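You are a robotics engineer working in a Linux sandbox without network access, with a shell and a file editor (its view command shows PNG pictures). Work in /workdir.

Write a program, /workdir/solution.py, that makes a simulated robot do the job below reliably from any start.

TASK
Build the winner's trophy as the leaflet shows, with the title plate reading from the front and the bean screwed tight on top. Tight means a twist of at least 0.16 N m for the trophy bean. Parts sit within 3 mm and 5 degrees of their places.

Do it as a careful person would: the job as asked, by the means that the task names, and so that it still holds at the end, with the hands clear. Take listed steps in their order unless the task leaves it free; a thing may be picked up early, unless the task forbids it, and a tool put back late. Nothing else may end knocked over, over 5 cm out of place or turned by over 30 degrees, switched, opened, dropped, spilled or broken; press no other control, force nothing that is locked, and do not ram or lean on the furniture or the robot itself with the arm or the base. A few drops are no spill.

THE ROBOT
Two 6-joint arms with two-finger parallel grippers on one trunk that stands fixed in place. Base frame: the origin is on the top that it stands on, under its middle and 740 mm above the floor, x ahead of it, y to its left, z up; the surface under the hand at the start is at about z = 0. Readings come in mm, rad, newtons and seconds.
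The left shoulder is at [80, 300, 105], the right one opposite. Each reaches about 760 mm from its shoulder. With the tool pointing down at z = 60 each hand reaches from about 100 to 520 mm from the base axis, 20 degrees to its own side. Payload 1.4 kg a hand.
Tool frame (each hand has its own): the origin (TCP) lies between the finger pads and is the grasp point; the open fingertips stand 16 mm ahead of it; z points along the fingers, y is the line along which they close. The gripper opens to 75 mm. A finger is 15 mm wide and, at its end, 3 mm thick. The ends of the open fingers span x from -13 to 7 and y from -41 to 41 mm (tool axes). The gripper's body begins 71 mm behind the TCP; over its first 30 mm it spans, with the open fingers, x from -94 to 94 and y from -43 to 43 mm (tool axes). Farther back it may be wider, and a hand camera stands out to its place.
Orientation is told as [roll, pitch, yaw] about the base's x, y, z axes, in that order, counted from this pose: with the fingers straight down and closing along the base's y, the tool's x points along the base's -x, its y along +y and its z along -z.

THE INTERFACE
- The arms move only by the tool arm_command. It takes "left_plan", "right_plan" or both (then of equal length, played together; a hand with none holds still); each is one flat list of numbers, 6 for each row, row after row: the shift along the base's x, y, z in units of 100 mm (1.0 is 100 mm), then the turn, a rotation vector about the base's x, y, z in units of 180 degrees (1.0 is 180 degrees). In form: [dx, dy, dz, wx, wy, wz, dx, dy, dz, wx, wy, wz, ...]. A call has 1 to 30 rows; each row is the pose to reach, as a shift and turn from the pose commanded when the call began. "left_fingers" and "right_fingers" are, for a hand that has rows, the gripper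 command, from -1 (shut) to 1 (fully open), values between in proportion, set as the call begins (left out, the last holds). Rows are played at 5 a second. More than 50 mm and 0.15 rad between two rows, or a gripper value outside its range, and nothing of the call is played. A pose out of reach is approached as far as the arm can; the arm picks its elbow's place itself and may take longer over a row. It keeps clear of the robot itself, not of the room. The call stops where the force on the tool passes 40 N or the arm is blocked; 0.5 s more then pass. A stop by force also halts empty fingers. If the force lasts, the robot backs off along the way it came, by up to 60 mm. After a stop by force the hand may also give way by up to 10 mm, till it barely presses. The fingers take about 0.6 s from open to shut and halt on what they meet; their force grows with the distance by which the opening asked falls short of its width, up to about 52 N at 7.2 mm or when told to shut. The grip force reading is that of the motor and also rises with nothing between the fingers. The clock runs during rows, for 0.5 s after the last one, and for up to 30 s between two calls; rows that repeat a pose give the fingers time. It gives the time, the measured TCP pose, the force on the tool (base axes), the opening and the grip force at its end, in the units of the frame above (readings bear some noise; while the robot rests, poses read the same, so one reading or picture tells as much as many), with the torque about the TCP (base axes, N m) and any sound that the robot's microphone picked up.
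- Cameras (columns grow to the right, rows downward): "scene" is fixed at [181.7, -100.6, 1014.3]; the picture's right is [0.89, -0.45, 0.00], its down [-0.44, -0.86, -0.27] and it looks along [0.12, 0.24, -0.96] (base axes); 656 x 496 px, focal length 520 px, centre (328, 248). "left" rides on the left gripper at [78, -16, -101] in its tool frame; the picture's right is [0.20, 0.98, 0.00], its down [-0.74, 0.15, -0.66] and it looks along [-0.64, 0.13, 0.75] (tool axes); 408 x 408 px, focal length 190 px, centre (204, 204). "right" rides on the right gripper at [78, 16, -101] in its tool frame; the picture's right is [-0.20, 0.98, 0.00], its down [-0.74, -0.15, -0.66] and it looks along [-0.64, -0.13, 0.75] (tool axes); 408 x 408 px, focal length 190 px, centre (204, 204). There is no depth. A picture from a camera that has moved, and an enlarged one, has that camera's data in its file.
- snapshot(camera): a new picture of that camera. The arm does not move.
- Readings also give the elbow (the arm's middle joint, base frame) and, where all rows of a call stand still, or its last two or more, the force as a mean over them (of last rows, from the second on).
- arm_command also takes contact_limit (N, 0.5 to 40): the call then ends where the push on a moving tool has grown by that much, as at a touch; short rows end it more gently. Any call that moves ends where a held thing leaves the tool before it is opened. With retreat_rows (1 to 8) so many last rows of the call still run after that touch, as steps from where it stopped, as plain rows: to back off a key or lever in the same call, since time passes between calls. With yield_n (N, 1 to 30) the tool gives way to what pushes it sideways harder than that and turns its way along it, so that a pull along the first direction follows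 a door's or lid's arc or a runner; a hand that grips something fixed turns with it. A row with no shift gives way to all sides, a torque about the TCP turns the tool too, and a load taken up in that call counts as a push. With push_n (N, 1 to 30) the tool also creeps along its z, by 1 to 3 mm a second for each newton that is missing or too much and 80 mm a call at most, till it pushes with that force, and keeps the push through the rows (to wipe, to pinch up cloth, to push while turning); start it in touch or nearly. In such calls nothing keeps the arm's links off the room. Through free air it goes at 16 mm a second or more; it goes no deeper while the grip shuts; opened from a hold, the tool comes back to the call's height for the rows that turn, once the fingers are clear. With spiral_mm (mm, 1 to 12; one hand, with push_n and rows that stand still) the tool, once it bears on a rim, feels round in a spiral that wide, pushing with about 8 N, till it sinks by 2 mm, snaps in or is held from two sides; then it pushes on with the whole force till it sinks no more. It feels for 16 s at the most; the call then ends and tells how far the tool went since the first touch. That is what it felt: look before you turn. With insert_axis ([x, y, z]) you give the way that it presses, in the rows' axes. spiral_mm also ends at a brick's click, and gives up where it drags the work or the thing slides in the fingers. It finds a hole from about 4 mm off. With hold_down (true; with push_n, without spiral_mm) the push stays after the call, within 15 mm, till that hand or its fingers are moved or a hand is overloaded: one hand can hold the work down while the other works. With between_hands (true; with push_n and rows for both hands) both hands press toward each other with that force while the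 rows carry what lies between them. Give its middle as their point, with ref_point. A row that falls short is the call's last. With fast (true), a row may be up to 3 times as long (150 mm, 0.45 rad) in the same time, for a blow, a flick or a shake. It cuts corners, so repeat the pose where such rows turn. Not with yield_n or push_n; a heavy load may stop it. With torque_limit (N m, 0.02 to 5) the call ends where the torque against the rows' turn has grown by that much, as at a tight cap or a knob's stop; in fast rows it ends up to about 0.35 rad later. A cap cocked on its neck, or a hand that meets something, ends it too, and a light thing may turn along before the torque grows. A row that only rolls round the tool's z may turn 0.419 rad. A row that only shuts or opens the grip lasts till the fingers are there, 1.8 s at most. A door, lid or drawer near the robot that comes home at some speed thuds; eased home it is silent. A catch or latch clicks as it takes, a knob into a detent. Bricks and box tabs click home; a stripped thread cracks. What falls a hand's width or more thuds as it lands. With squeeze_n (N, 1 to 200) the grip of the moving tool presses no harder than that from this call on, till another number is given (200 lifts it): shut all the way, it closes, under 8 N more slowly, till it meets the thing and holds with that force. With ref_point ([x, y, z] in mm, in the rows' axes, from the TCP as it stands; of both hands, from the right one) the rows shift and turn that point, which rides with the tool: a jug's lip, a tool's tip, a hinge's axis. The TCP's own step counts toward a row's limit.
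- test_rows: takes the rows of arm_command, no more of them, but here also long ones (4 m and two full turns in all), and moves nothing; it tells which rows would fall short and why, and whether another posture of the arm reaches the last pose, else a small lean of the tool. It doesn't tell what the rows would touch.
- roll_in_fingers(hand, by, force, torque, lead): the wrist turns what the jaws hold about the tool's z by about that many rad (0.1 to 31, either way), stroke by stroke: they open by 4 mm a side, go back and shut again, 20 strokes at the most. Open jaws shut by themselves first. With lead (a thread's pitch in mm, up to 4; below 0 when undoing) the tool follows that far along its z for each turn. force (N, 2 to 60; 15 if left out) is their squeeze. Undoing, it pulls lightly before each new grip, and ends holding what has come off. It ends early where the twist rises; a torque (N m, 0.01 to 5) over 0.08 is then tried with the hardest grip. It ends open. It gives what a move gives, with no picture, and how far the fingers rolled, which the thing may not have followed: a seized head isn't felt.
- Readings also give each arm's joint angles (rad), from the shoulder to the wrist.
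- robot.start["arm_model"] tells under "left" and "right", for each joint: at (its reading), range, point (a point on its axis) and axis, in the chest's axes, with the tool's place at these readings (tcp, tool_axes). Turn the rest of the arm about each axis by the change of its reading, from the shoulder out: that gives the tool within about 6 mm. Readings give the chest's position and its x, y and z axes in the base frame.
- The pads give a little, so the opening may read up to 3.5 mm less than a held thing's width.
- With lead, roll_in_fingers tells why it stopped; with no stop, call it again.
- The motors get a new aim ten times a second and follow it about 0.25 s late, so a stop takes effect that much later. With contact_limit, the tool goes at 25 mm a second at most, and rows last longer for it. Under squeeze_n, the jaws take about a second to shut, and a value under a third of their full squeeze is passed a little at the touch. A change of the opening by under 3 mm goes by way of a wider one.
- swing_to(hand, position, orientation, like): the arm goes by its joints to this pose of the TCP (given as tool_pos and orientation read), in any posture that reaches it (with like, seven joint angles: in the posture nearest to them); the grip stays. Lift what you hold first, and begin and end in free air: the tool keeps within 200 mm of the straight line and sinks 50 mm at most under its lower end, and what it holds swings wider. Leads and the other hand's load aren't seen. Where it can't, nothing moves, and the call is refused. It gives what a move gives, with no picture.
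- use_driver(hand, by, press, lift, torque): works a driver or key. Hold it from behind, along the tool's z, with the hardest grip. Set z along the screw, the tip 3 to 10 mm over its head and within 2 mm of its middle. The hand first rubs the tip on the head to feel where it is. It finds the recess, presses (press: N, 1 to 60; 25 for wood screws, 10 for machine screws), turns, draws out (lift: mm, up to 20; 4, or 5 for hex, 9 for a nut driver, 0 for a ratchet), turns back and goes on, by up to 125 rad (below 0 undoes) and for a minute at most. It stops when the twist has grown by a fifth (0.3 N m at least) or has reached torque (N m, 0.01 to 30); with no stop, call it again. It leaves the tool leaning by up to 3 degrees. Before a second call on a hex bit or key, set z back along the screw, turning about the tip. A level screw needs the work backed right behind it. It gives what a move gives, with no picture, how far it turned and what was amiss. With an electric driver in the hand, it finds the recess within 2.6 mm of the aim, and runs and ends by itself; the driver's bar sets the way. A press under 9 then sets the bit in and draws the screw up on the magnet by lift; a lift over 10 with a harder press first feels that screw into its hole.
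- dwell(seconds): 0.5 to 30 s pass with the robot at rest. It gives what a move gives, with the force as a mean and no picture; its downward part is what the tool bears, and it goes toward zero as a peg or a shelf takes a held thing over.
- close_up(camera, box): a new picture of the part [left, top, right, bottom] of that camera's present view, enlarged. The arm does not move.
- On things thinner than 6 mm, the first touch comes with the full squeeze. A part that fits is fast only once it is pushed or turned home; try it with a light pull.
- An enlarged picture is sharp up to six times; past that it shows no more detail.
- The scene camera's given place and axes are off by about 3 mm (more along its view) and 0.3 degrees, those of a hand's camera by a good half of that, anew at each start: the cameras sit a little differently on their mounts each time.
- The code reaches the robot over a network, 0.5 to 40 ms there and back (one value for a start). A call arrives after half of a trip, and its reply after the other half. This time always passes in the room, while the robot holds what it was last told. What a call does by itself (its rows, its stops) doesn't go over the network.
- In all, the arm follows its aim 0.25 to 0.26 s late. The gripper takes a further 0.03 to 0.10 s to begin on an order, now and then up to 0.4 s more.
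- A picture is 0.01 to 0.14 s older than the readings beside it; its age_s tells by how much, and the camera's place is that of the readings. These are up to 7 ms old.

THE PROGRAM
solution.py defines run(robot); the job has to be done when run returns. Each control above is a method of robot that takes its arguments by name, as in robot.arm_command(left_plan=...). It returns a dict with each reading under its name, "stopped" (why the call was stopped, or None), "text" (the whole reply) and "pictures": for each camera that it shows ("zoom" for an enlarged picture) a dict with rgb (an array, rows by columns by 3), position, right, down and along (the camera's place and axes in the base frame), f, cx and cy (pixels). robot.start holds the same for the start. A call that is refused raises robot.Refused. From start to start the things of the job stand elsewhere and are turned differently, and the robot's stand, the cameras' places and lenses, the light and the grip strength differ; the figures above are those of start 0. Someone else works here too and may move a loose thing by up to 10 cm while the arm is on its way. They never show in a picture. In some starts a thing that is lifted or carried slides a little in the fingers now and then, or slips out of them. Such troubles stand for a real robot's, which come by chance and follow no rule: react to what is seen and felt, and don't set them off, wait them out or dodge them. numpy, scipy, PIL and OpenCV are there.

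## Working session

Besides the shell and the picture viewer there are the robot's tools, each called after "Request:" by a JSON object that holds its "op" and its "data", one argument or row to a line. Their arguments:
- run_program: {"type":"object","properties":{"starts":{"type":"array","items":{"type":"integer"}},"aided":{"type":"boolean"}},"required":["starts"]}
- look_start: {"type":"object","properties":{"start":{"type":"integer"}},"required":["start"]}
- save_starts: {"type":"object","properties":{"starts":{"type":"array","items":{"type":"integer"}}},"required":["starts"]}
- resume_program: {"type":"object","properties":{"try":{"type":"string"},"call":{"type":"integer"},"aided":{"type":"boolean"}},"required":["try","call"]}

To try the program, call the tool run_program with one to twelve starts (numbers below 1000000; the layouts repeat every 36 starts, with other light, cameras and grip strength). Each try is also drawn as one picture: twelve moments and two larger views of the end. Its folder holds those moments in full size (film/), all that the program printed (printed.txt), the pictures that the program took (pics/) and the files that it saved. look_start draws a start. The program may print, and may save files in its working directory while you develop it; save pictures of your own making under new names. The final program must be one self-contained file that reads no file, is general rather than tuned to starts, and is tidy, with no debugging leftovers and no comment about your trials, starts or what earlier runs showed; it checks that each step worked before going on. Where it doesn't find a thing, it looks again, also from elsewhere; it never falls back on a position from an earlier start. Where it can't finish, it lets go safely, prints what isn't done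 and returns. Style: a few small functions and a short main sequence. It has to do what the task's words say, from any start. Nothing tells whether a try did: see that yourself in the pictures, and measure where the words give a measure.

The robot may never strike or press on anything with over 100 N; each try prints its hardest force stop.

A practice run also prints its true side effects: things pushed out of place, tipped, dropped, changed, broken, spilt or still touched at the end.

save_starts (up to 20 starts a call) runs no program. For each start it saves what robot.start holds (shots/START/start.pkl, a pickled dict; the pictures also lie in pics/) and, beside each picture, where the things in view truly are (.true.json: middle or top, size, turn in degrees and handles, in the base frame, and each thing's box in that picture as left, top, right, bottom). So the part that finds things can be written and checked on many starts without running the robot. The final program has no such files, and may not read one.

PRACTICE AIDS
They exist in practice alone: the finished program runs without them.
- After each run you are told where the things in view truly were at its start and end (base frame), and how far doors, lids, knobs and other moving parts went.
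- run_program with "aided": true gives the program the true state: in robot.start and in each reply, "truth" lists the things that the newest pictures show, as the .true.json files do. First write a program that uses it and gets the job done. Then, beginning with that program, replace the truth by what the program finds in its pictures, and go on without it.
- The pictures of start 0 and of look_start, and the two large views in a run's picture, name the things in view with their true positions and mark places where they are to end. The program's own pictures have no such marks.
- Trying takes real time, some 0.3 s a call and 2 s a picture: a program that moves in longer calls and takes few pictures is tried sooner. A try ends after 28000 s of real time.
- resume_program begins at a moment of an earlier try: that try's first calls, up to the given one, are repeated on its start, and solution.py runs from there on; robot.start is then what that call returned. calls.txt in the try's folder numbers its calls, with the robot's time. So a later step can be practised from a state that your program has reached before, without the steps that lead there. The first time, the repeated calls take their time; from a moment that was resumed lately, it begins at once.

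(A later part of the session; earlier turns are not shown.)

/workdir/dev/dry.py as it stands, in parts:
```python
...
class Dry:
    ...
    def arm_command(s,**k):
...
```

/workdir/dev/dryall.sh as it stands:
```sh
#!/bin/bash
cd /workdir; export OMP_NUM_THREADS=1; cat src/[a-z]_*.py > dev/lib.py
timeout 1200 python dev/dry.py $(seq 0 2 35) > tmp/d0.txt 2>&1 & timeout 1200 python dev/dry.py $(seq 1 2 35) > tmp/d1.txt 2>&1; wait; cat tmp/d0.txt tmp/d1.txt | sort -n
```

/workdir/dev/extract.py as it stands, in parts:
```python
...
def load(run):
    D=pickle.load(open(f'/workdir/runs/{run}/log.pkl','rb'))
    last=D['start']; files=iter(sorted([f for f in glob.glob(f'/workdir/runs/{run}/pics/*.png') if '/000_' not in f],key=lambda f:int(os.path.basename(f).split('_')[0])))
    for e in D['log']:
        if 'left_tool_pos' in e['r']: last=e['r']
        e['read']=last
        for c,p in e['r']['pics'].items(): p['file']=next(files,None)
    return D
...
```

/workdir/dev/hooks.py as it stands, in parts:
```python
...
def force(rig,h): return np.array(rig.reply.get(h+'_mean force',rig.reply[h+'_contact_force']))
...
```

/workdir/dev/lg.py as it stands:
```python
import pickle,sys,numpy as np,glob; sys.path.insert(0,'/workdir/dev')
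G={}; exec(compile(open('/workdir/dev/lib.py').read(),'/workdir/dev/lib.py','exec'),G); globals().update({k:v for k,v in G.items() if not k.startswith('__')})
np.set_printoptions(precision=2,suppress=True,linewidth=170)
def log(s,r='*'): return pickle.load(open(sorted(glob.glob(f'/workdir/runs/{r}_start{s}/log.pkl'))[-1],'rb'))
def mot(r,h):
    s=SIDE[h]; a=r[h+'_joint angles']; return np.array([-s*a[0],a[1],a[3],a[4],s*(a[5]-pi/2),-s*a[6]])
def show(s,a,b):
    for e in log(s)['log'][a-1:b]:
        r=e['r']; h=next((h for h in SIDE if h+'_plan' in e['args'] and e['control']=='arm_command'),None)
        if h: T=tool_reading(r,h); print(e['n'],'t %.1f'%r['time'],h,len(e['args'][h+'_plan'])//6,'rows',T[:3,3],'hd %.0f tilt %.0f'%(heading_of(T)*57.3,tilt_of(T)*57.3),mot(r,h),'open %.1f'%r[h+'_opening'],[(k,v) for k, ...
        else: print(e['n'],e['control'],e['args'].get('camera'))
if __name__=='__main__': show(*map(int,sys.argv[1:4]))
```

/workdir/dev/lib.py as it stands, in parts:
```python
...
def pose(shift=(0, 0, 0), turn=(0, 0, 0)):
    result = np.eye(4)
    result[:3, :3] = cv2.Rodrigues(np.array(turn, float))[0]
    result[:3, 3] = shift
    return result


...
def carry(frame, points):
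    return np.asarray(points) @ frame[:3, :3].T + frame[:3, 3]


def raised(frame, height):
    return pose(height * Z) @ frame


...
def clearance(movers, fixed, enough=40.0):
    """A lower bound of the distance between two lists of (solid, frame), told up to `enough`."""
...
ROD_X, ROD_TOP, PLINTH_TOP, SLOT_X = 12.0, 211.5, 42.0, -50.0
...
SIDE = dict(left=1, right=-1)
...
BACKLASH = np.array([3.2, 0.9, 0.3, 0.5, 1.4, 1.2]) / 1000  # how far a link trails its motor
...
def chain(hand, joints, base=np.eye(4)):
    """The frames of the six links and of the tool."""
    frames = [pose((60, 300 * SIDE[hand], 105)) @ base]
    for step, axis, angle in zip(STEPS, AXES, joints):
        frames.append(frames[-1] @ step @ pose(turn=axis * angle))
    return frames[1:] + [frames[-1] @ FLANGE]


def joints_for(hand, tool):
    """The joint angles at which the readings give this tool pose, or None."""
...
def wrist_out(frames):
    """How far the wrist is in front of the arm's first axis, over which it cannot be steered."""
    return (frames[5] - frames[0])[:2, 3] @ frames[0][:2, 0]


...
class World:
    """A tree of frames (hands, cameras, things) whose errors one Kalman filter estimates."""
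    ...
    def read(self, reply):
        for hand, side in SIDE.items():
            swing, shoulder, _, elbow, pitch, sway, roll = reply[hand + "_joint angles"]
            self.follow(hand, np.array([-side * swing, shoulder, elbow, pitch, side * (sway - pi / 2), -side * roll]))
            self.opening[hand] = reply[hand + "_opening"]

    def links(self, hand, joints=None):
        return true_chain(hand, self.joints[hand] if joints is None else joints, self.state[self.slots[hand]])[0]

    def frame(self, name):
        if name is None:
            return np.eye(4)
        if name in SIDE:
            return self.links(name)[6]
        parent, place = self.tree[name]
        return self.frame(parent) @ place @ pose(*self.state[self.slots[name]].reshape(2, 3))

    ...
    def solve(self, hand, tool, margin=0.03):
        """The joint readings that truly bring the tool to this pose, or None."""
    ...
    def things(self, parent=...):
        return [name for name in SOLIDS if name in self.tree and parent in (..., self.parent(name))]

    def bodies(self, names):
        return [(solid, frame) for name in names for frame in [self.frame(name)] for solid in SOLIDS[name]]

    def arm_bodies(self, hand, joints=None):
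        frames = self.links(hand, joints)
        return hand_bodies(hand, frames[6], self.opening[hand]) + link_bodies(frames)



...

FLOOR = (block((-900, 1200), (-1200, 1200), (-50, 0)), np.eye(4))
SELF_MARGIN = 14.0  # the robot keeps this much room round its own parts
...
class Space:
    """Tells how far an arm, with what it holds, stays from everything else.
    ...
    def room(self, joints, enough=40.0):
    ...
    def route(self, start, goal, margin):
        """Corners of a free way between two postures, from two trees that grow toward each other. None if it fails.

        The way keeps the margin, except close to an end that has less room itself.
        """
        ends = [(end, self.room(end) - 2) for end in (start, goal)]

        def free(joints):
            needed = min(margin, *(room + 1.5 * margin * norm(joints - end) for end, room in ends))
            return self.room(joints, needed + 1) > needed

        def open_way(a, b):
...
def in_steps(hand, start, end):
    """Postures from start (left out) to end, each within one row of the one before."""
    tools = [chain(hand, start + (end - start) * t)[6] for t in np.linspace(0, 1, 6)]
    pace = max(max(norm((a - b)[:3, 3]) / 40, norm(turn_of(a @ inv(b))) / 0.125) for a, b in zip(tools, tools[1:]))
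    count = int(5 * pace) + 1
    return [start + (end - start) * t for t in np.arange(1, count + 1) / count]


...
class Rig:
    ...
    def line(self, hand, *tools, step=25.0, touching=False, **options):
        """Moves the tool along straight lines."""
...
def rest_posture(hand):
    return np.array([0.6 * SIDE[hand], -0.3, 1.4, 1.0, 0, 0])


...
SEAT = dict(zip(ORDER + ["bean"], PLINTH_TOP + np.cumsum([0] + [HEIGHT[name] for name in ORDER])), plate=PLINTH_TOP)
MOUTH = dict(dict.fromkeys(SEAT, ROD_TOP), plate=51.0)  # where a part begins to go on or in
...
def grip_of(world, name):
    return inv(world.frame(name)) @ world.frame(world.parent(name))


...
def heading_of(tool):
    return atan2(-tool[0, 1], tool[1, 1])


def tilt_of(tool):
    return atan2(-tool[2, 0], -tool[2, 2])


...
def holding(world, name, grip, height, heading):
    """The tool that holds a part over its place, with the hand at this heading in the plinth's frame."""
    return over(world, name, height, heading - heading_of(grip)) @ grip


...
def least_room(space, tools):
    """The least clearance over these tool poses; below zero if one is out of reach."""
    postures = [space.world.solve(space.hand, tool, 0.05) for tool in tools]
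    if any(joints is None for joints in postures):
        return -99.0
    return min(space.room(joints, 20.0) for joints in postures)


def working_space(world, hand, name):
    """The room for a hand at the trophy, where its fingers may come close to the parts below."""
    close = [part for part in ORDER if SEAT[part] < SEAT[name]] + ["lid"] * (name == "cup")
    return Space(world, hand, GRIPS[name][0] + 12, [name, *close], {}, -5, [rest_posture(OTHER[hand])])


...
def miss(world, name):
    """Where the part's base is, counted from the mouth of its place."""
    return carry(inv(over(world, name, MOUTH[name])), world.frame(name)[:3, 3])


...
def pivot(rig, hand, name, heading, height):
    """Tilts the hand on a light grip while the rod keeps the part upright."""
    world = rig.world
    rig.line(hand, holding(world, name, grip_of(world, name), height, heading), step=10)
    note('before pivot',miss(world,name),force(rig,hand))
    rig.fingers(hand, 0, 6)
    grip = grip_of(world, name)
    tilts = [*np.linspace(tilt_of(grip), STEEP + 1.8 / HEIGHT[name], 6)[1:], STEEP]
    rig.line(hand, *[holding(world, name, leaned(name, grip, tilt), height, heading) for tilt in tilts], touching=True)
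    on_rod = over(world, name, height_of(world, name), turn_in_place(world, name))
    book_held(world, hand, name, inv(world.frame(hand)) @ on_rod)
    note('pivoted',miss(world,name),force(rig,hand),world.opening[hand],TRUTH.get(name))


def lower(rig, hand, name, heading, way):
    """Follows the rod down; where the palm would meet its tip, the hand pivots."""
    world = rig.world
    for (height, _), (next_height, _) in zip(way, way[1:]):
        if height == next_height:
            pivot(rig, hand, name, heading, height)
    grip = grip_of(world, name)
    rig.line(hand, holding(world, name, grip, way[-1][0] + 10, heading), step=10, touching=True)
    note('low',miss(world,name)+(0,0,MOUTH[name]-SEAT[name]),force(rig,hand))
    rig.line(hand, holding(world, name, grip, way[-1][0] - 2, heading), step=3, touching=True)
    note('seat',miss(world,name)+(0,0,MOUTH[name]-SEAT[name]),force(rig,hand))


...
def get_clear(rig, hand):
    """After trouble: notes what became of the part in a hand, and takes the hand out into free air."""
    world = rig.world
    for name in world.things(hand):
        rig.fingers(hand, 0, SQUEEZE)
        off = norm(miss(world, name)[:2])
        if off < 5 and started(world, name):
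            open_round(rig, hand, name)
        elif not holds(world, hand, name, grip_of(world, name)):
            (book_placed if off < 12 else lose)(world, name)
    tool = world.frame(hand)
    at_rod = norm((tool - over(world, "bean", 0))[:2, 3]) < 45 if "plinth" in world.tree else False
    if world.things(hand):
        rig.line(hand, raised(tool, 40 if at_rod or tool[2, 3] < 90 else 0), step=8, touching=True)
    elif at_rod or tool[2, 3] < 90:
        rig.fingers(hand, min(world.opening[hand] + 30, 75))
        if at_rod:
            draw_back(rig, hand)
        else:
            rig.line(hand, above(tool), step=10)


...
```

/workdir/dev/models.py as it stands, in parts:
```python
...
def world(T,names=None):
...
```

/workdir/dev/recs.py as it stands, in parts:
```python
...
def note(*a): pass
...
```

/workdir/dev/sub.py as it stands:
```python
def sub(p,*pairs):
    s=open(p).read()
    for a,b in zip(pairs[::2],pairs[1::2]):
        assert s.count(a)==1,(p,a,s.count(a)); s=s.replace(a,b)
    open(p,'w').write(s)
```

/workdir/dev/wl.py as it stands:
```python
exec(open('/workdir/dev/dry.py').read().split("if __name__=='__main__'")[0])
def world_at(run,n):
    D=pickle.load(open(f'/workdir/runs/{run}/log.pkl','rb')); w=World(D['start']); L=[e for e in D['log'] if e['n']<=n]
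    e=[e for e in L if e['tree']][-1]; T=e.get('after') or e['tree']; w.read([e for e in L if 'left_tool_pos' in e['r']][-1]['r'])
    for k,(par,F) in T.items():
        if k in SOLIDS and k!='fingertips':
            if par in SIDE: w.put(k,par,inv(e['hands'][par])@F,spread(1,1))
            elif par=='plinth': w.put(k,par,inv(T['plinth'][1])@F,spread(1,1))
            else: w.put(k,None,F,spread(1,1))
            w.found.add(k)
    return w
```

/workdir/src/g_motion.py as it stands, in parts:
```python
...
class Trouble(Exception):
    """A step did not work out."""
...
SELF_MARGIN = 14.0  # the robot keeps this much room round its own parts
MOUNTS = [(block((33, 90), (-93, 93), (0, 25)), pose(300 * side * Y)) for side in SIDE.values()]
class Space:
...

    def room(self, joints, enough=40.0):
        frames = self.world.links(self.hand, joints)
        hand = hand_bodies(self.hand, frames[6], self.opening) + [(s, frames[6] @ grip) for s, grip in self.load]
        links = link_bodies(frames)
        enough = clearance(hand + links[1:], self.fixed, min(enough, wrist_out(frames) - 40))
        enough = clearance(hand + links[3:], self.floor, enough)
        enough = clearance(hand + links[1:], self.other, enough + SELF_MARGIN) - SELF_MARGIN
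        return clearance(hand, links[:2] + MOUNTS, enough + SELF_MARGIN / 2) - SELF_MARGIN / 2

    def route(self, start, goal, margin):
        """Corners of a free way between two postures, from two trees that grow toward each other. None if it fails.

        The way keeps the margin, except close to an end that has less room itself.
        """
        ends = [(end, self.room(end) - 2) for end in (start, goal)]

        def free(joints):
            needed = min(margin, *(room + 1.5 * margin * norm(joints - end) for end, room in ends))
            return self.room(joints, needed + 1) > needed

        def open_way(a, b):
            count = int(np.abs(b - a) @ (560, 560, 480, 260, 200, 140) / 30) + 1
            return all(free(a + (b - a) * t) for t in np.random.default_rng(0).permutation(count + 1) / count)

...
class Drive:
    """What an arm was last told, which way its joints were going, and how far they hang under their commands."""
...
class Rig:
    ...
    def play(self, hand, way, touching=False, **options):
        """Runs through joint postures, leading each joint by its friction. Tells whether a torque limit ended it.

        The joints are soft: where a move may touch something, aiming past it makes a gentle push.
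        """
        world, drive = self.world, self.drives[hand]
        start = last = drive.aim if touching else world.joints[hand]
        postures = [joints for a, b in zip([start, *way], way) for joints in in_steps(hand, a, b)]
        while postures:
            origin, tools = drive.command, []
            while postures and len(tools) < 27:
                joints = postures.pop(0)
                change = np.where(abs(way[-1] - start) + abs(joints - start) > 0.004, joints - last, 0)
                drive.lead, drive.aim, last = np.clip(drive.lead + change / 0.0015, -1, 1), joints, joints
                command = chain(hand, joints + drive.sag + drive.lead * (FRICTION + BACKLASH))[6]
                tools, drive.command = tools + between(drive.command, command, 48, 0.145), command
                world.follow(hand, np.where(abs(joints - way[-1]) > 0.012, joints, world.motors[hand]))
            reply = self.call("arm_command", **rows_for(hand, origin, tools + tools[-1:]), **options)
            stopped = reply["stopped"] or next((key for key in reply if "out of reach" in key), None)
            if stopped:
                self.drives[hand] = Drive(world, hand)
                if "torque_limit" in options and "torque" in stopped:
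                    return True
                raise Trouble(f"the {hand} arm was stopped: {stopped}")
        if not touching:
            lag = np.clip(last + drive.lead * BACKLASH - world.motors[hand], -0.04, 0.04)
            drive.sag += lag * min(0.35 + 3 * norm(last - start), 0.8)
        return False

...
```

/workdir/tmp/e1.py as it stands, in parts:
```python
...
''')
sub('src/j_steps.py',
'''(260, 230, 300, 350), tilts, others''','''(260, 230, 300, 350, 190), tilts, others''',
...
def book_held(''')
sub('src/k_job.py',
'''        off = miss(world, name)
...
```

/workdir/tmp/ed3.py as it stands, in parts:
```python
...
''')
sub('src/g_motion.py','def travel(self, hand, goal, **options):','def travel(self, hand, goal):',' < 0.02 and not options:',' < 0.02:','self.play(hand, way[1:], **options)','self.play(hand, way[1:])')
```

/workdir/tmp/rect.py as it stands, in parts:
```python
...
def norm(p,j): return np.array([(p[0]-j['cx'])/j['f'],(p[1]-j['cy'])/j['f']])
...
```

```bash
cd /workdir && export OMP_NUM_THREADS=1 && cat > tmp/v6.py <<'E'
exec(open('/workdir/dev/wl.py').read())
D=pickle.load(open('runs/043_start188/log.pkl','rb'))
def names(w,h): return ['fing']*6+['palm','motor','palm3','lens','bracket','base','upper','fore','wrist']
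for n in (210,211,213,215):
    w=world_at('043_start188',n)
    A,B=w.arm_bodies('left'),w.arm_bodies('right')
    c=sorted((round(clearance([a],[b],200)),na,nb) for a,na in zip(A,names(w,0)) for b,nb in zip(B,names(w,0)))
    print(n,c[:5],'room',Space(w,'left',floor=50).room(w.joints['left']), w.joints)
w=world_at('043_start188',210)
sp=Space(w,'left',floor=50); s=w.joints['left']; way=sp.route(s,rest_posture('left'),24.)
print(way)
for j in in_steps('left',way[0],way[1])[:10]:
    fr=w.links('left',j); print(fr[6][:3,3],sp.room(j),clearance(w.arm_bodies('left',j),sp.other,200))
E
python tmp/v6.py; ls runs/043_start188/film | head -30; sed -n 1,40p runs/043_start188/printed.txt | cut -c1-300
```

```text
210 [(88, 'fing', 'fing'), (90, 'fing', 'fing'), (95, 'fing', 'upper'), (96, 'fing', 'fing'), (96, 'fing', 'fore')] room -32.96305945427181 {'left': array([-1.37,  0.08,  2.68, -1.02,  0.95, -0.1 ]), 'right': array([ 0.58,  0.72,  0.96,  1.43,  0.6 , -1.73])}
211 [(-13, 'fing', 'palm'), (-13, 'fing', 'palm'), (-12, 'fing', 'fing'), (-8, 'fing', 'fing'), (-5, 'fing', 'fing')] room -27.231255945521355 {'left': array([-1.06,  0.02,  2.34, -0.77,  0.66, -0.06]), 'right': array([ 0.56,  0.72,  0.96,  1.41,  0.6 , -1.71])}
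213 [(-15, 'fing', 'palm'), (-13, 'fing', 'palm'), (-11, 'fing', 'fing'), (-7, 'fing', 'fing'), (-3, 'fing', 'fing')] room -28.855317076041118 {'left': array([-1.05,  0.02,  2.33, -0.8 ,  0.67, -0.06]), 'right': array([ 0.56,  0.72,  0.93,  1.4 ,  0.61, -1.71])}
215 [(-13, 'fing', 'palm'), (-11, 'fing', 'fing'), (-11, 'fing', 'palm'), (-6, 'fing', 'fing'), (-3, 'fing', 'fing')] room -27.450083896486518 {'left': array([-1.05,  0.01,  2.33, -0.81,  0.67, -0.06]), 'right': array([ 0.55,  0.72,  0.91,  1.39,  0.61, -1.7 ])}
None
00_0s.png
01_29s.png
02_65s.png
03_107s.png
04_155s.png
05_213s.png
06_335s.png
07_467s.png
08_608s.png
09_716s.png
10_843s.png
11_983s.png
Trouble with the column: the left arm was stopped: stopped in row 7 (left hand): the held thing left the tool; the commanded pose is now the measured one
Trouble with the collar: the left arm was stopped: left hand out of reach, approached as far as the arm can
Trouble with the stem: the fingers did not get the stem
Trouble with the stem: the stem does not go into its place
While drawing back: the left arm cannot reach along its way
Trouble with the cup: the left arm was stopped: left hand out of reach, approached as far as the arm can
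The trophy is built and the bean is tight.Traceback (most recent call last):
  File "/workdir/tmp/v6.py", line 12, in <module>
    for j in in_steps('left',way[0],way[1])[:10]:
                             ~~~^^^
TypeError: 'NoneType' object is not subscriptable
```

```bash
cd /workdir && cat > solution.py <<'E'
def run(robot):
    r = robot.start
    def show(tag, r): print(tag, r["time"], r["left_tool_pos"], r["left_orientation"], r["left_joint angles"], r["left_contact_force"], r["right_tool_pos"])
    show("start", r); print(r["text"][:900])
    try:
        r = robot.swing_to(hand="left", position=r["left_tool_pos"], orientation=r["left_orientation"], like=r["left_joint angles"])
        show("swing", r); print(r["text"][:500])
    except robot.Refused as e:
        print("refused", e)
    show("zero", robot.arm_command(left_plan=[0]*12))
    show("back", robot.arm_command(left_plan=[-.3,0.1,0,0,0,0, -.6,0.2,0,0,0,0, -.6,.2,0,0,0,0]))
E
cat tmp/dry_new.txt
```

```text
(no output)
```

Request:
{"op": "resume_program", "data": {
  "try": "043_start188",
  "call": 211
}}

```text
start 188: the program ran to its end; ended at 287 s after 3 calls; force stops 0; side effects: trophy collar is still touched; picture: runs/044_start188/film.png
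truly, at the start (base frame, mm): title plate middle [342.0, 164.0, 26.0], turned -79.0 degrees; trophy foot middle [432.0, -289.0, 9.0], turned -105.0 degrees; trophy column middle [358.0, 337.0, 17.0], turned -176.0 degrees; trophy collar middle [407.0, -9.0, 6.0], turned -25.0 degrees; trophy stem middle [135.0, 89.0, 10.0], turned -26.0 degrees; trophy saucer middle [444.0, -124.0, 10.0], turned 40.0 degrees; trophy cup middle [465.0, 271.0, 19.0], turned 72.0 degrees; trophy lid middle [214.0, -210.0, 9.0], turned 4.0 degrees; trophy bean middle [247.0, -400.0, 29.0], turned -154.0 degrees; plate rest middle [342.0, 164.0, 9.0], turned -79.0 degrees; trophy plinth middle [290.0, -50.0, 105.0], turned -90.0 degrees; leaflet middle [643.0, -57.0, 133.0], turned -96.0 degrees
truly, at the end (base frame, mm): title plate middle [242.0, -51.0, 60.0], turned -89.0 degrees; trophy foot middle [303.0, -49.0, 51.0], turned -13.0 degrees; trophy column middle [303.0, -50.0, 77.0], turned -43.0 degrees; trophy collar middle [412.0, -9.0, 83.0], turned -27.0 degrees; trophy stem middle [135.0, 89.0, 10.0], turned -26.0 degrees; trophy saucer middle [444.0, -124.0, 10.0], turned 40.0 degrees; trophy cup middle [465.0, 271.0, 19.0], turned 72.0 degrees; trophy bean middle [247.0, -400.0, 29.0], turned -154.0 degrees; trophy plinth middle [291.0, -50.0, 105.0], turned -89.0 degrees; plate rest middle [341.0, 164.0, 9.0], turned -80.0 degrees; leaflet middle [643.0, -57.0, 133.0], turned -96.0 degrees
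start 285.1 [364.6, -39.4, 189.1] [-1.206, -1.522, 0.81] [1.061, 0.016, 0.0, 2.342, -0.766, 2.236, 0.059] [-9.3, -6.5, -7.4] [419.5, -2.0, 100.9]
time: 285.1
left_tool_pos: [364.6, -39.4, 189.1]
left_orientation: [-1.206, -1.522, 0.81]
left_contact_force: [-9.3, -6.5, -7.4]
left_moment: [0.1, -0.05, 0.35]
left_opening: 45.9
left_grip_force: 0.4
left_joint angles: [1.061, 0.016, 0.0, 2.342, -0.766, 2.236, 0.059]
left_elbow: [72.0, 279.0, 369.1]
left hand out of reach, approached as far as the arm can: row 7 (row 7: the arm would meet the other arm; short by 29.0 mm and 0.035 rad)
right_tool_pos: [419.5, -2.0, 100.9]
right_orientation: [-0.16, -0.587, 2.347]
right_contact_force: [1.5, 0.8, -0.6]
right_moment: [-0.41, 0.85, -0.05]
right_opening: 40.8
right_grip_force: 30.6
right_joint angles: [0.565, 0.724, 0.0, 0.955, 1.41, 0.967, -1.716]
right_elbow: [223.8, -195.1, 302.9]
left joints allow a turn about the tool's z of: [1.92, -1.92]
chest position: [0.1, 0.0, 105.0]
chest axes: [[1.0, 0.0, 0.0], [0.0, 1.0, 0.0], [0.0, 0.0, 1.0]]
refused it found no way there; nothing moved
zero 286.0 [364.7, -39.5, 189.3] [-1.215, -1.522, 0.82] [1.061, 0.016, 0.0, 2.342, -0.766, 2.236, 0.059] [-8.5, -6.8, -7.3] [419.6, -1.9, 101.0]
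back 287.1 [334.7, 12.2, 240.2] [-2.204, -1.396, 1.97] [1.145, -0.201, 0.0, 2.461, -0.86, 2.482, 0.007] [2.4, -1.6, 1.8] [412.2, -1.1, 101.4]
```

```bash
cd /workdir && export OMP_NUM_THREADS=1 && cat > tmp/v7.py <<'E'
import sys; sys.path.insert(0,'dev')
from lg import *
for d in sorted(glob.glob('runs/04[23]_start*')):
    if '188' in d: continue
    D=pickle.load(open(d+'/log.pkl','rb')); L=D['log']; w=World(D['start'])
    cmd={h:chain(h,w.motors[h])[6] for h in SIDE}; out=[]
    for e in L:
        if e['control']!='arm_command': continue
        for h in SIDE:
            if h+'_plan' in e['args']:
                rows=np.reshape(e['args'][h+'_plan'],(-1,6)); r=rows[-1]
                T=pose(turn=r[3:]*pi)@cmd[h]; T[:3,3]=cmd[h][:3,3]+100*r[:3]; cmd[h]=T; m=mot(e['r'],h)
                if e['r'].get('stopped') or any('out of reach' in k for k in e['r']): cmd[h]=chain(h,m)[6]; continue
                j=joints_for(h,T)
                if j is not None: out.append((round(float(np.abs(j-m).max()),3),e['n'],len(rows),int(np.abs(j-m).argmax())))
    print(d[5:],sorted(out)[-4:], 'p90',np.percentile([o[0] for o in out],90))
E
python tmp/v7.py; cat tmp/dry_new.txt
```

```text
042_start175 [(0.048, 122, 5, 3), (0.056, 389, 13, 2), (0.062, 586, 14, 3), (0.08, 588, 2, 3)] p90 0.023
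042_start176 [(0.026, 86, 19, 3), (0.026, 410, 19, 2), (0.029, 123, 6, 3), (0.035, 395, 19, 2)] p90 0.021
042_start177 [(0.085, 466, 2, 3), (0.087, 468, 21, 3), (0.09, 464, 7, 3), (0.09, 469, 7, 3)] p90 0.051200000000000044
042_start178 [(0.034, 512, 2, 5), (0.039, 431, 24, 5), (0.042, 458, 7, 5), (0.042, 469, 5, 5)] p90 0.021
042_start179 [(0.028, 452, 2, 2), (0.029, 102, 28, 3), (0.03, 76, 14, 2), (0.03, 298, 6, 3)] p90 0.022
042_start180 [(0.029, 296, 7, 3), (0.03, 123, 7, 3), (0.03, 162, 7, 2), (0.043, 90, 5, 3)] p90 0.022
042_start181 [(0.027, 217, 5, 2), (0.027, 437, 18, 5), (0.032, 243, 18, 2), (0.036, 128, 6, 3)] p90 0.022
042_start182 [(0.029, 232, 2, 1), (0.029, 244, 7, 3), (0.029, 452, 2, 2), (0.031, 245, 5, 3)] p90 0.024
042_start183 [(0.028, 461, 11, 3), (0.029, 370, 6, 2), (0.032, 40, 18, 2), (0.042, 72, 5, 3)] p90 0.02
042_start184 [(0.034, 426, 19, 2), (0.036, 120, 8, 3), (0.04, 398, 19, 3), (0.042, 312, 19, 2)] p90 0.022
042_start185 [(0.031, 486, 3, 5), (0.034, 462, 5, 5), (0.036, 529, 2, 4), (0.038, 436, 24, 4)] p90 0.02
042_start186 [(0.03, 245, 6, 3), (0.031, 100, 7, 3), (0.031, 110, 12, 3), (0.031, 288, 6, 3)] p90 0.022
043_start177 [(0.068, 406, 2, 3), (0.069, 390, 15, 3), (0.081, 400, 3, 3), (0.094, 402, 10, 3)] p90 0.023
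043_start178 [(0.029, 379, 20, 4), (0.032, 96, 5, 3), (0.037, 49, 12, 2), (0.037, 87, 5, 3)] p90 0.02
043_start185 [(0.027, 83, 7, 2), (0.027, 202, 13, 4), (0.029, 279, 3, 2), (0.036, 430, 24, 3)] p90 0.020800000000000013
043_start187 [(0.032, 403, 19, 3), (0.035, 96, 4, 2), (0.036, 74, 5, 3), (0.045, 260, 3, 2)] p90 0.022
043_start189 [(0.046, 341, 17, 2), (0.052, 372, 14, 2), (0.054, 374, 7, 2), (0.054, 375, 7, 2)] p90 0.027
043_start190 [(0.027, 220, 7, 2), (0.027, 299, 7, 3), (0.028, 371, 6, 2), (0.03, 276, 6, 3)] p90 0.021
043_start191 [(0.028, 293, 5, 3), (0.029, 122, 5, 3), (0.037, 113, 5, 3), (0.046, 114, 19, 3)] p90 0.021
043_start192 [(0.048, 408, 28, 2), (0.063, 550, 2, 4), (0.081, 409, 2, 2), (0.082, 413, 2, 2)] p90 0.025
043_start193 [(0.035, 428, 7, 2), (0.036, 107, 13, 2), (0.037, 172, 14, 4), (0.04, 139, 5, 3)] p90 0.024
043_start194 [(0.03, 358, 3, 3), (0.034, 76, 19, 3), (0.034, 404, 13, 2), (0.034, 409, 2, 1)] p90 0.022
043_start195 [(0.028, 74, 5, 3), (0.028, 258, 7, 3), (0.031, 110, 5, 3), (0.032, 362, 14, 2)] p90 0.021
0 sim 435s calls 225 pics 90 cpu 21s cupturn-90
1 sim 373s calls 191 pics 75 cpu 17s FAIL:foot:unknown@
2 sim 415s calls 224 pics 92 cpu 21s cupturn146 cupturn20
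3 sim 458s calls 234 pics 90 cpu 25s cupturn-150 cupturn-36
4 sim 405s calls 213 pics 85 cpu 16s 
5 sim 414s calls 213 pics 85 cpu 18s 
6 sim 472s calls 234 pics 92 cpu 30s high:foot/24 cupturn100 cupturn8
7 sim 409s calls 212 pics 85 cpu 18s 
8 sim 331s calls 172 pics 74 cpu 15s FAIL:bean:unknown@
9 sim 414s calls 210 pics 84 cpu 24s 
10 sim 426s calls 215 pics 85 cpu 18s 
11 sim 403s calls 211 pics 84 cpu 23s high:foot/66 high:column/48 high:collar/14
12 sim 414s calls 212 pics 85 cpu 18s 
13 sim 421s calls 215 pics 86 cpu 16s 
14 sim 418s calls 223 pics 89 cpu 17s tight:lid/6(self,approach,start 40 end 6) relay:lid
15 sim 407s calls 213 pics 85 cpu 18s 
16 sim 405s calls 211 pics 84 cpu 22s 
17 sim 425s calls 214 pics 85 cpu 21s 
18 sim 412s calls 212 pics 85 cpu 23s 
19 sim 458s calls 231 pics 91 cpu 27s cupturn170 cupturn44
20 sim 432s calls 224 pics 85 cpu 23s cupturn113
21 sim 392s calls 209 pics 84 cpu 22s 
22 sim 432s calls 217 pics 85 cpu 21s tight:foot/6(self,approach,start 40 end 6) relay:foot FAIL:stem:unknown@ relay:bean
23 sim 430s calls 227 pics 90 cpu 20s relay:foot
24 sim 409s calls 213 pics 85 cpu 21s 
25 sim 439s calls 225 pics 89 cpu 20s cupturn117
26 sim 440s calls 224 pics 87 cpu 23s cupturn-103
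27 sim 458s calls 234 pics 92 cpu 28s cupturn137 cupturn17
28 sim 425s calls 215 pics 85 cpu 21s 
29 sim 444s calls 227 pics 90 cpu 17s relay:bean
30 sim 469s calls 232 pics 92 cpu 37s high:foot/24 cupturn71 cupturn7
31 sim 436s calls 227 pics 90 cpu 21s tight:saucer/4(self,approach,start 40 end 4) relay:saucer
32 sim 400s calls 211 pics 85 cpu 19s 
33 sim 473s calls 244 pics 96 cpu 29s relay:foot cupturn-169 cupturn-43
34 sim 411s calls 212 pics 85 cpu 21s 
35 sim 431s calls 226 pics 82 cpu 28s relay:foot
```

```bash
cd /workdir && export OMP_NUM_THREADS=1 && cat > tmp/e2.py <<'E'
import sys; sys.path.insert(0,'dev')
from sub import sub
sub('src/g_motion.py',
'''    def room(self, joints, enough=40.0):
        frames''','''    def rooms(self, joints, enough=40.0):
        """The clearances from the things, the floor, the other arm, the arm's own foot and its first axis."""
        frames''',
'''        enough = clearance(hand + links[1:], self.fixed, min(enough, wrist_out(frames) - 40))
        enough = clearance(hand + links[3:], self.floor, enough)
        enough = clearance(hand + links[1:], self.other, enough + SELF_MARGIN) - SELF_MARGIN
        return clearance(hand, links[:2] + MOUNTS, enough + SELF_MARGIN / 2) - SELF_MARGIN / 2
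''','''        pairs = ((hand + links[1:], self.fixed, 0), (hand + links[3:], self.floor, 0),
                 (hand + links[1:], self.other, SELF_MARGIN), (hand, links[:2] + MOUNTS, SELF_MARGIN / 2))
        return np.r_[[clearance(a, b, enough + kept) - kept for a, b, kept in pairs], wrist_out(frames) - 40]

    def room(self, joints, enough=40.0):
        return self.rooms(joints, enough).min()
''',
'''        ends = [(end, self.room(end) - 2) for end in (start, goal)]
''','''        ends = [(end, np.minimum(self.rooms(end), max(self.room(end), 10)) - 2) for end in (start, goal)]
''',
'''            needed = min(margin, *(room + 1.5 * margin * norm(joints - end) for end, room in ends))
            return self.room(joints, needed + 1) > needed
''','''            needed = np.minimum(*(rooms + 1.5 * margin * norm(joints - end) for end, rooms in ends)).clip(max=margin)
            return (self.rooms(joints, needed.max() + 1) > needed).all()
''',
'''            lag = np.clip(last + drive.lead * BACKLASH - world.motors[hand], -0.04, 0.04)
            drive.sag += lag * min(0.35 + 3 * norm(last - start), 0.8)
''','''            lag = last + drive.lead * BACKLASH - world.motors[hand]
            if np.abs(lag).max() > 0.1:
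                self.drives[hand] = Drive(world, hand)
                raise Trouble(f"the {hand} arm is not where it was sent")
            drive.sag += np.clip(lag, -0.04, 0.04) * min(0.35 + 3 * norm(last - start), 0.8)
            if np.abs(lag).max() > 0.04: note('LAG',hand,lag)
''')
E
python tmp/e2.py; grep -n "def clearance" -A22 src/a_geometry.py; cat dev/final.py | head -20
```

```text
107:def clearance(movers, fixed, enough=40.0):
108-    """A lower bound of the distance between two lists of (solid, frame), told up to `enough`."""
109-    if not movers or not fixed:
110-        return enough
111-    balls = [np.array([[*carry(f, s.middle), s.radius] for s, f in group]) for group in (movers, fixed)]
112-    apart = norm(balls[0][:, None, :3] - balls[1][:, :3], axis=2) - balls[0][:, 3:] - balls[1][:, 3]
113-    for i, j in np.argwhere(apart < enough):
114-        (a, frame_a), (b, frame_b) = movers[i], fixed[j]
115-        relative = inv(frame_a) @ frame_b
116-        gap = b.heights(carry(inv(relative), a.points)).min(0).max()
117-        if gap < enough:
118-            enough = min(enough, max(gap, a.heights(carry(relative, b.points)).min(0).max()))
119-    return enough
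120-
121-
"""Builds the final solution.py from src/: no notes, no hooks."""
import glob,re,ast,collections
text=''.join(open(f).read().rstrip('\n').lstrip('\n')+'\n\n\n' for f in sorted(glob.glob('/workdir/src/[a-z]_*.py'))).rstrip('\n')+'\n'
text=''.join(l for l in text.splitlines(True) if not l.lstrip().startswith('note('))
text=re.sub(r'\n{4,}','\n\n\n',text)
open('/workdir/solution.py','w').write(text)
tree=ast.parse(text)
for i,l in enumerate(text.splitlines(),1):
    if len(l)>120: print('LONG',i,len(l),l.strip()[:70])
    if l!=l.rstrip(): print('TRAIL',i)
words=collections.Counter(re.findall(r'[A-Za-z_]\w*',text))
for n in ast.walk(tree):
    if isinstance(n,(ast.FunctionDef,ast.ClassDef)) and words[n.name]<2: print('UNUSED def',n.name)
    if isinstance(n,ast.FunctionDef):
        st={x.id for x in ast.walk(n) if isinstance(x,ast.Name) and isinstance(x.ctx,ast.Store)}|{a.arg for a in n.args.args}
        ld={x.id for x in ast.walk(n) if isinstance(x,ast.Name) and isinstance(x.ctx,ast.Load)}
        for v in st-ld-{'_','self'}: print('UNUSED var',n.name,v)
        if n.end_lineno-n.lineno>32: print('BIG',n.name,n.end_lineno-n.lineno+1)
for n in tree.body:
    for x in ast.walk(n) if isinstance(n,(ast.Assign,ast.Import,ast.ImportFrom)) else ():
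```

```bash
cd /workdir && export OMP_NUM_THREADS=1 && python - <<'E'
import sys; sys.path.insert(0,'dev')
from sub import sub
sub('src/g_motion.py',"            if np.abs(lag).max() > 0.04: note('LAG',hand,lag)\n","            note('LAG',hand,lag) if np.abs(lag).max() > 0.04 else 0\n",
'''        The way keeps the margin, except close to an end that has less room itself.''','''        The way keeps the margin, except close to an end that has less room itself. Lack of one kind of room there
        does not excuse a lack of another.''')
E
cat src/[a-z]_*.py > dev/lib.py; cat > tmp/v8.py <<'E'
exec(open('/workdir/dev/wl.py').read())
w=world_at('043_start188',210)
sp=Space(w,'left',floor=50); s=w.joints['left']; print(sp.rooms(s))
for m in (24,12):
    t=time.time(); way=sp.route(s,rest_posture('left'),m); print(m,way,time.time()-t)
    if way: print(np.min([sp.rooms(j) for a,b in zip(way,way[1:]) for j in in_steps('left',a,b)],axis=0))
E
python tmp/v8.py; time dev/dryall.sh > tmp/dry_new2.txt 2>&1; diff <(sed 's/cpu [0-9]*s//' tmp/dry_new.txt) <(sed 's/cpu [0-9]*s//' tmp/dry_new2.txt) | grep '^>' 
```

```text
[  0.46 -32.96  40.    40.   220.22]
24 None 1.9491736888885498
12 None 2.1474051475524902
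> 1 sim 371s calls 190 pics 75  FAIL:foot:unknown@
> 22 sim 433s calls 217 pics 85  tight:foot/6(self,approach,start 40 end 6) relay:foot FAIL:stem:unknown@ relay:bean
real	7m5.167s
user	13m53.405s
sys	0m0.342s
```

```bash
cd /workdir && export OMP_NUM_THREADS=1 && cat > tmp/v9.py <<'E'
exec(open('/workdir/dev/wl.py').read())
w=world_at('043_start188',210)
sp=Space(w,'left',floor=50); s=w.joints['left']; T=w.frame('left'); print(T, tilt_of(T)*57.3, heading_of(T)*57.3)
nm=['fing']*6+['palm','motor','palm3','lens','bracket','base','upper','fore','wrist']
for n in w.things():
    c=sorted((round(clearance([a],w.bodies([n]),200)),na) for a,na in zip(w.arm_bodies('left'),nm))[0]
    if c[0]<40: print(n,c)
print([(na,round(carry(f,so.points)[:,2].min())) for (so,f),na in zip(w.arm_bodies('left'),nm)])
for dz in (0,10,20,40,60,80,120):
    j=w.solve('left',raised(T,dz),0); print(dz,j,'d %.2f'%norm(j-s),sp.rooms(j))
j=w.solve('left',raised(T,60),0); print(sp.route(j,rest_posture('left'),24))
w.motors['right']=w.joints['right']=rest_posture('right'); sp=Space(w,'left',floor=50)
print('right at rest',sp.route(s,rest_posture('left'),24),sp.route(s,rest_posture('left'),12))
E
python tmp/v9.py; python dev/lg.py 188 188 199
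```

```text
[[ -0.08   0.4    0.91 259.18]
 [  0.08   0.91  -0.4  -17.67]
 [ -0.99   0.05  -0.1   87.75]
 [  0.     0.     0.     1.  ]] 84.06309114608278 -23.84028482723938
plinth (28, 'fing')
foot (28, 'fing')
column (21, 'fing')
stem (17, 'bracket')
plate (0, 'fing')
stand (-2, 'base')
[('fing', 81), ('fing', 83), ('fing', 86), ('fing', 79), ('fing', 81), ('fing', 84), ('palm', 87), ('motor', 108), ('palm3', 166), ('lens', -3), ('bracket', 19), ('base', 0), ('upper', 67), ('fore', 117), ('wrist', 109)]
0 [-1.37  0.08  2.68 -1.02  0.95 -0.1 ] d 0.00 [  0.46 -32.96  40.    40.   220.22]
10 [-1.37  0.03  2.66 -0.96  0.95 -0.1 ] d 0.08 [ 10.46 -42.96  40.    40.   220.22]
20 [-1.37 -0.01  2.65 -0.9   0.95 -0.1 ] d 0.15 [ 20.45 -33.18  40.    40.   220.22]
40 [-1.37 -0.09  2.61 -0.78  0.95 -0.1 ] d 0.30 [ 32.92 -13.18  40.    40.   220.22]
60 [-1.37 -0.15  2.56 -0.67  0.95 -0.1 ] d 0.44 [ 33.17   6.82  40.    40.   220.22]
80 [-1.37 -0.21  2.51 -0.57  0.95 -0.1 ] d 0.56 [ 33.17  26.82  40.    40.   220.22]
120 [-1.37 -0.28  2.39 -0.38  0.95 -0.1 ] d 0.80 [ 33.19  40.    40.    40.   220.22]
[array([-1.37, -0.15,  2.56, -0.67,  0.95, -0.1 ]), array([-1.41, -0.27,  1.91,  0.62,  0.16, -0.13]), array([ 0.6, -0.3,  1.4,  1. ,  0. ,  0. ])]
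right at rest None None
188 close_up right
189 close_up left
190 t 256.1 left 13 rows [312.3 -45.3  81.9] hd -24 tilt 82 [-1.21  0.22  2.52 -0.98  0.79 -0.09] open 32.9 []
191 t 257.9 left 6 rows [313.  -46.4  84.7] hd -24 tilt 84 [-1.22  0.24  2.53 -1.06  0.8  -0.07] open 32.9 []
192 t 258.8 left 2 rows [312.3 -46.3  85.4] hd -24 tilt 84 [-1.22  0.24  2.53 -1.06  0.8  -0.07] open 32.9 []
193 t 260.1 left 3 rows [312.8 -45.9  85.6] hd -24 tilt 85 [-1.22  0.24  2.53 -1.06  0.8  -0.07] open 45.9 []
194 t 262.1 left 7 rows [259.6 -20.3  92. ] hd -24 tilt 85 [-1.38  0.08  2.68 -1.03  0.96 -0.1 ] open 45.9 []
195 close_up left
196 close_up right
197 t 263.8 left 2 rows [259.5 -20.2  92. ] hd -24 tilt 85 [-1.38  0.08  2.68 -1.03  0.96 -0.1 ] open 45.9 []
198 t 266.0 right 3 rows [ 198.  -126.4  353.6] hd 47 tilt 50 [ 0.97 -0.44  1.35  1.36 -0.12  0.1 ] open 64.0 []
199 test_rows None
```

```bash
cd /workdir && export OMP_NUM_THREADS=1 && python - <<'E'
import sys; sys.path.insert(0,'dev')
from sub import sub
sub('src/g_motion.py',"(-1200, 1200), (-50, 0))","(-1200, 1200), (-600, 0))")
sub('src/j_steps.py',
'''    grip = grip_of(world, name)
    rig.line(hand, holding(world, name, grip, way[-1][0] + 10, heading), step=10, touching=True)
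    note('low',miss(world,name)+(0,0,MOUTH[name]-SEAT[name]),force(rig,hand))
    rig.line(hand, holding(world, name, grip, way[-1][0] - 2, heading), step=3, touching=True)
''','''    grip, space = grip_of(world, name), working_space(world, hand, name)
    end = min((height for height, _ in way if height < MOUTH[name] - 35 and least_room(
        space, [holding(world, name, grip, max(height, PLINTH_TOP + 7), heading)]) > 3), default=way[-1][0])
    note('ENDS HIGHER',end-way[-1][0]) if end!=way[-1][0] else 0
    rig.line(hand, holding(world, name, grip, end + 10, heading), step=10, touching=True)
    note('low',miss(world,name)+(0,0,MOUTH[name]-SEAT[name]),force(rig,hand))
    rig.line(hand, holding(world, name, grip, end - 2, heading), step=3, touching=True)
''',
'''    """Follows the rod down; where the palm would meet its tip, the hand pivots."""''',
'''    """Follows the rod down as far as the grip allows; where the palm would meet the rod's tip, the hand pivots."""''')
E
cat src/[a-z]_*.py > dev/lib.py; python tmp/v8.py; python tmp/v9.py | tail -1; python -c "
import sys; sys.path.insert(0,'dev')
from lg import *; print(SEAT, MOUTH)"
```

```text
[  0.46 -53.18  40.    40.   220.22]
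24 [array([-1.37,  0.08,  2.68, -1.02,  0.95, -0.1 ]), array([-1.41, -0.24,  1.94,  0.53,  0.16, -0.13]), array([ 0.6, -0.3,  1.4,  1. ,  0. ,  0. ])] 0.7015738487243652
[  7.97 -39.54  28.29  40.   158.3 ]
12 [array([-1.37,  0.08,  2.68, -1.02,  0.95, -0.1 ]), array([-1.4 , -0.2 ,  1.83,  0.55,  0.23, -0.25]), array([ 0.6, -0.3,  1.4,  1. ,  0. ,  0. ])] 0.3592536449432373
[ 12.42 -34.84  15.7   40.   158.3 ]
right at rest [array([-1.37,  0.08,  2.68, -1.02,  0.95, -0.1 ]), array([-1.4 , -0.2 ,  1.83,  0.55,  0.23, -0.25]), array([ 0.6, -0.3,  1.4,  1. ,  0. ,  0. ])] [array([-1.37,  0.08,  2.68, -1.02,  0.95, -0.1 ]), array([-1.22,  0.  ,  1.97, -0.21,  0.28, -0.16]), array([ 0.6, -0.3,  1.4,  1. ,  0. ,  0. ])]
{'foot': np.float64(42.0), 'column': np.float64(60.0), 'collar': np.float64(94.0), 'stem': np.float64(106.0), 'saucer': np.float64(126.0), 'cup': np.float64(146.0), 'lid': np.float64(184.0), 'bean': np.float64(201.0), 'plate': 42.0} {'foot': 211.5, 'column': 211.5, 'collar': 211.5, 'stem': 211.5, 'saucer': 211.5, 'cup': 211.5, 'lid': 211.5, 'bean': 211.5, 'plate': 51.0}
```

```bash
cd /workdir && export OMP_NUM_THREADS=1 && python - <<'E'
import sys; sys.path.insert(0,'dev')
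from sub import sub
sub('src/k_job.py',"    elif at_rod or tool[2, 3] < 90:","    elif at_rod or tool[2, 3] < 130:")
E
python dev/final.py && dev/build.sh dev/hooks.py dev/full.py && cat src/[a-z]_*.py > dev/lib.py && timeout 500 python dev/dry.py 9 11 8
```

```text
BIG fit 51
BIG route 40
word open 5
1926 lines
9 sim 414s calls 210 pics 84 cpu 27s 
11 sim 403s calls 211 pics 84 cpu 27s high:foot/66 high:column/48 high:collar/14
8 sim 331s calls 172 pics 74 cpu 16s FAIL:bean:unknown@
```

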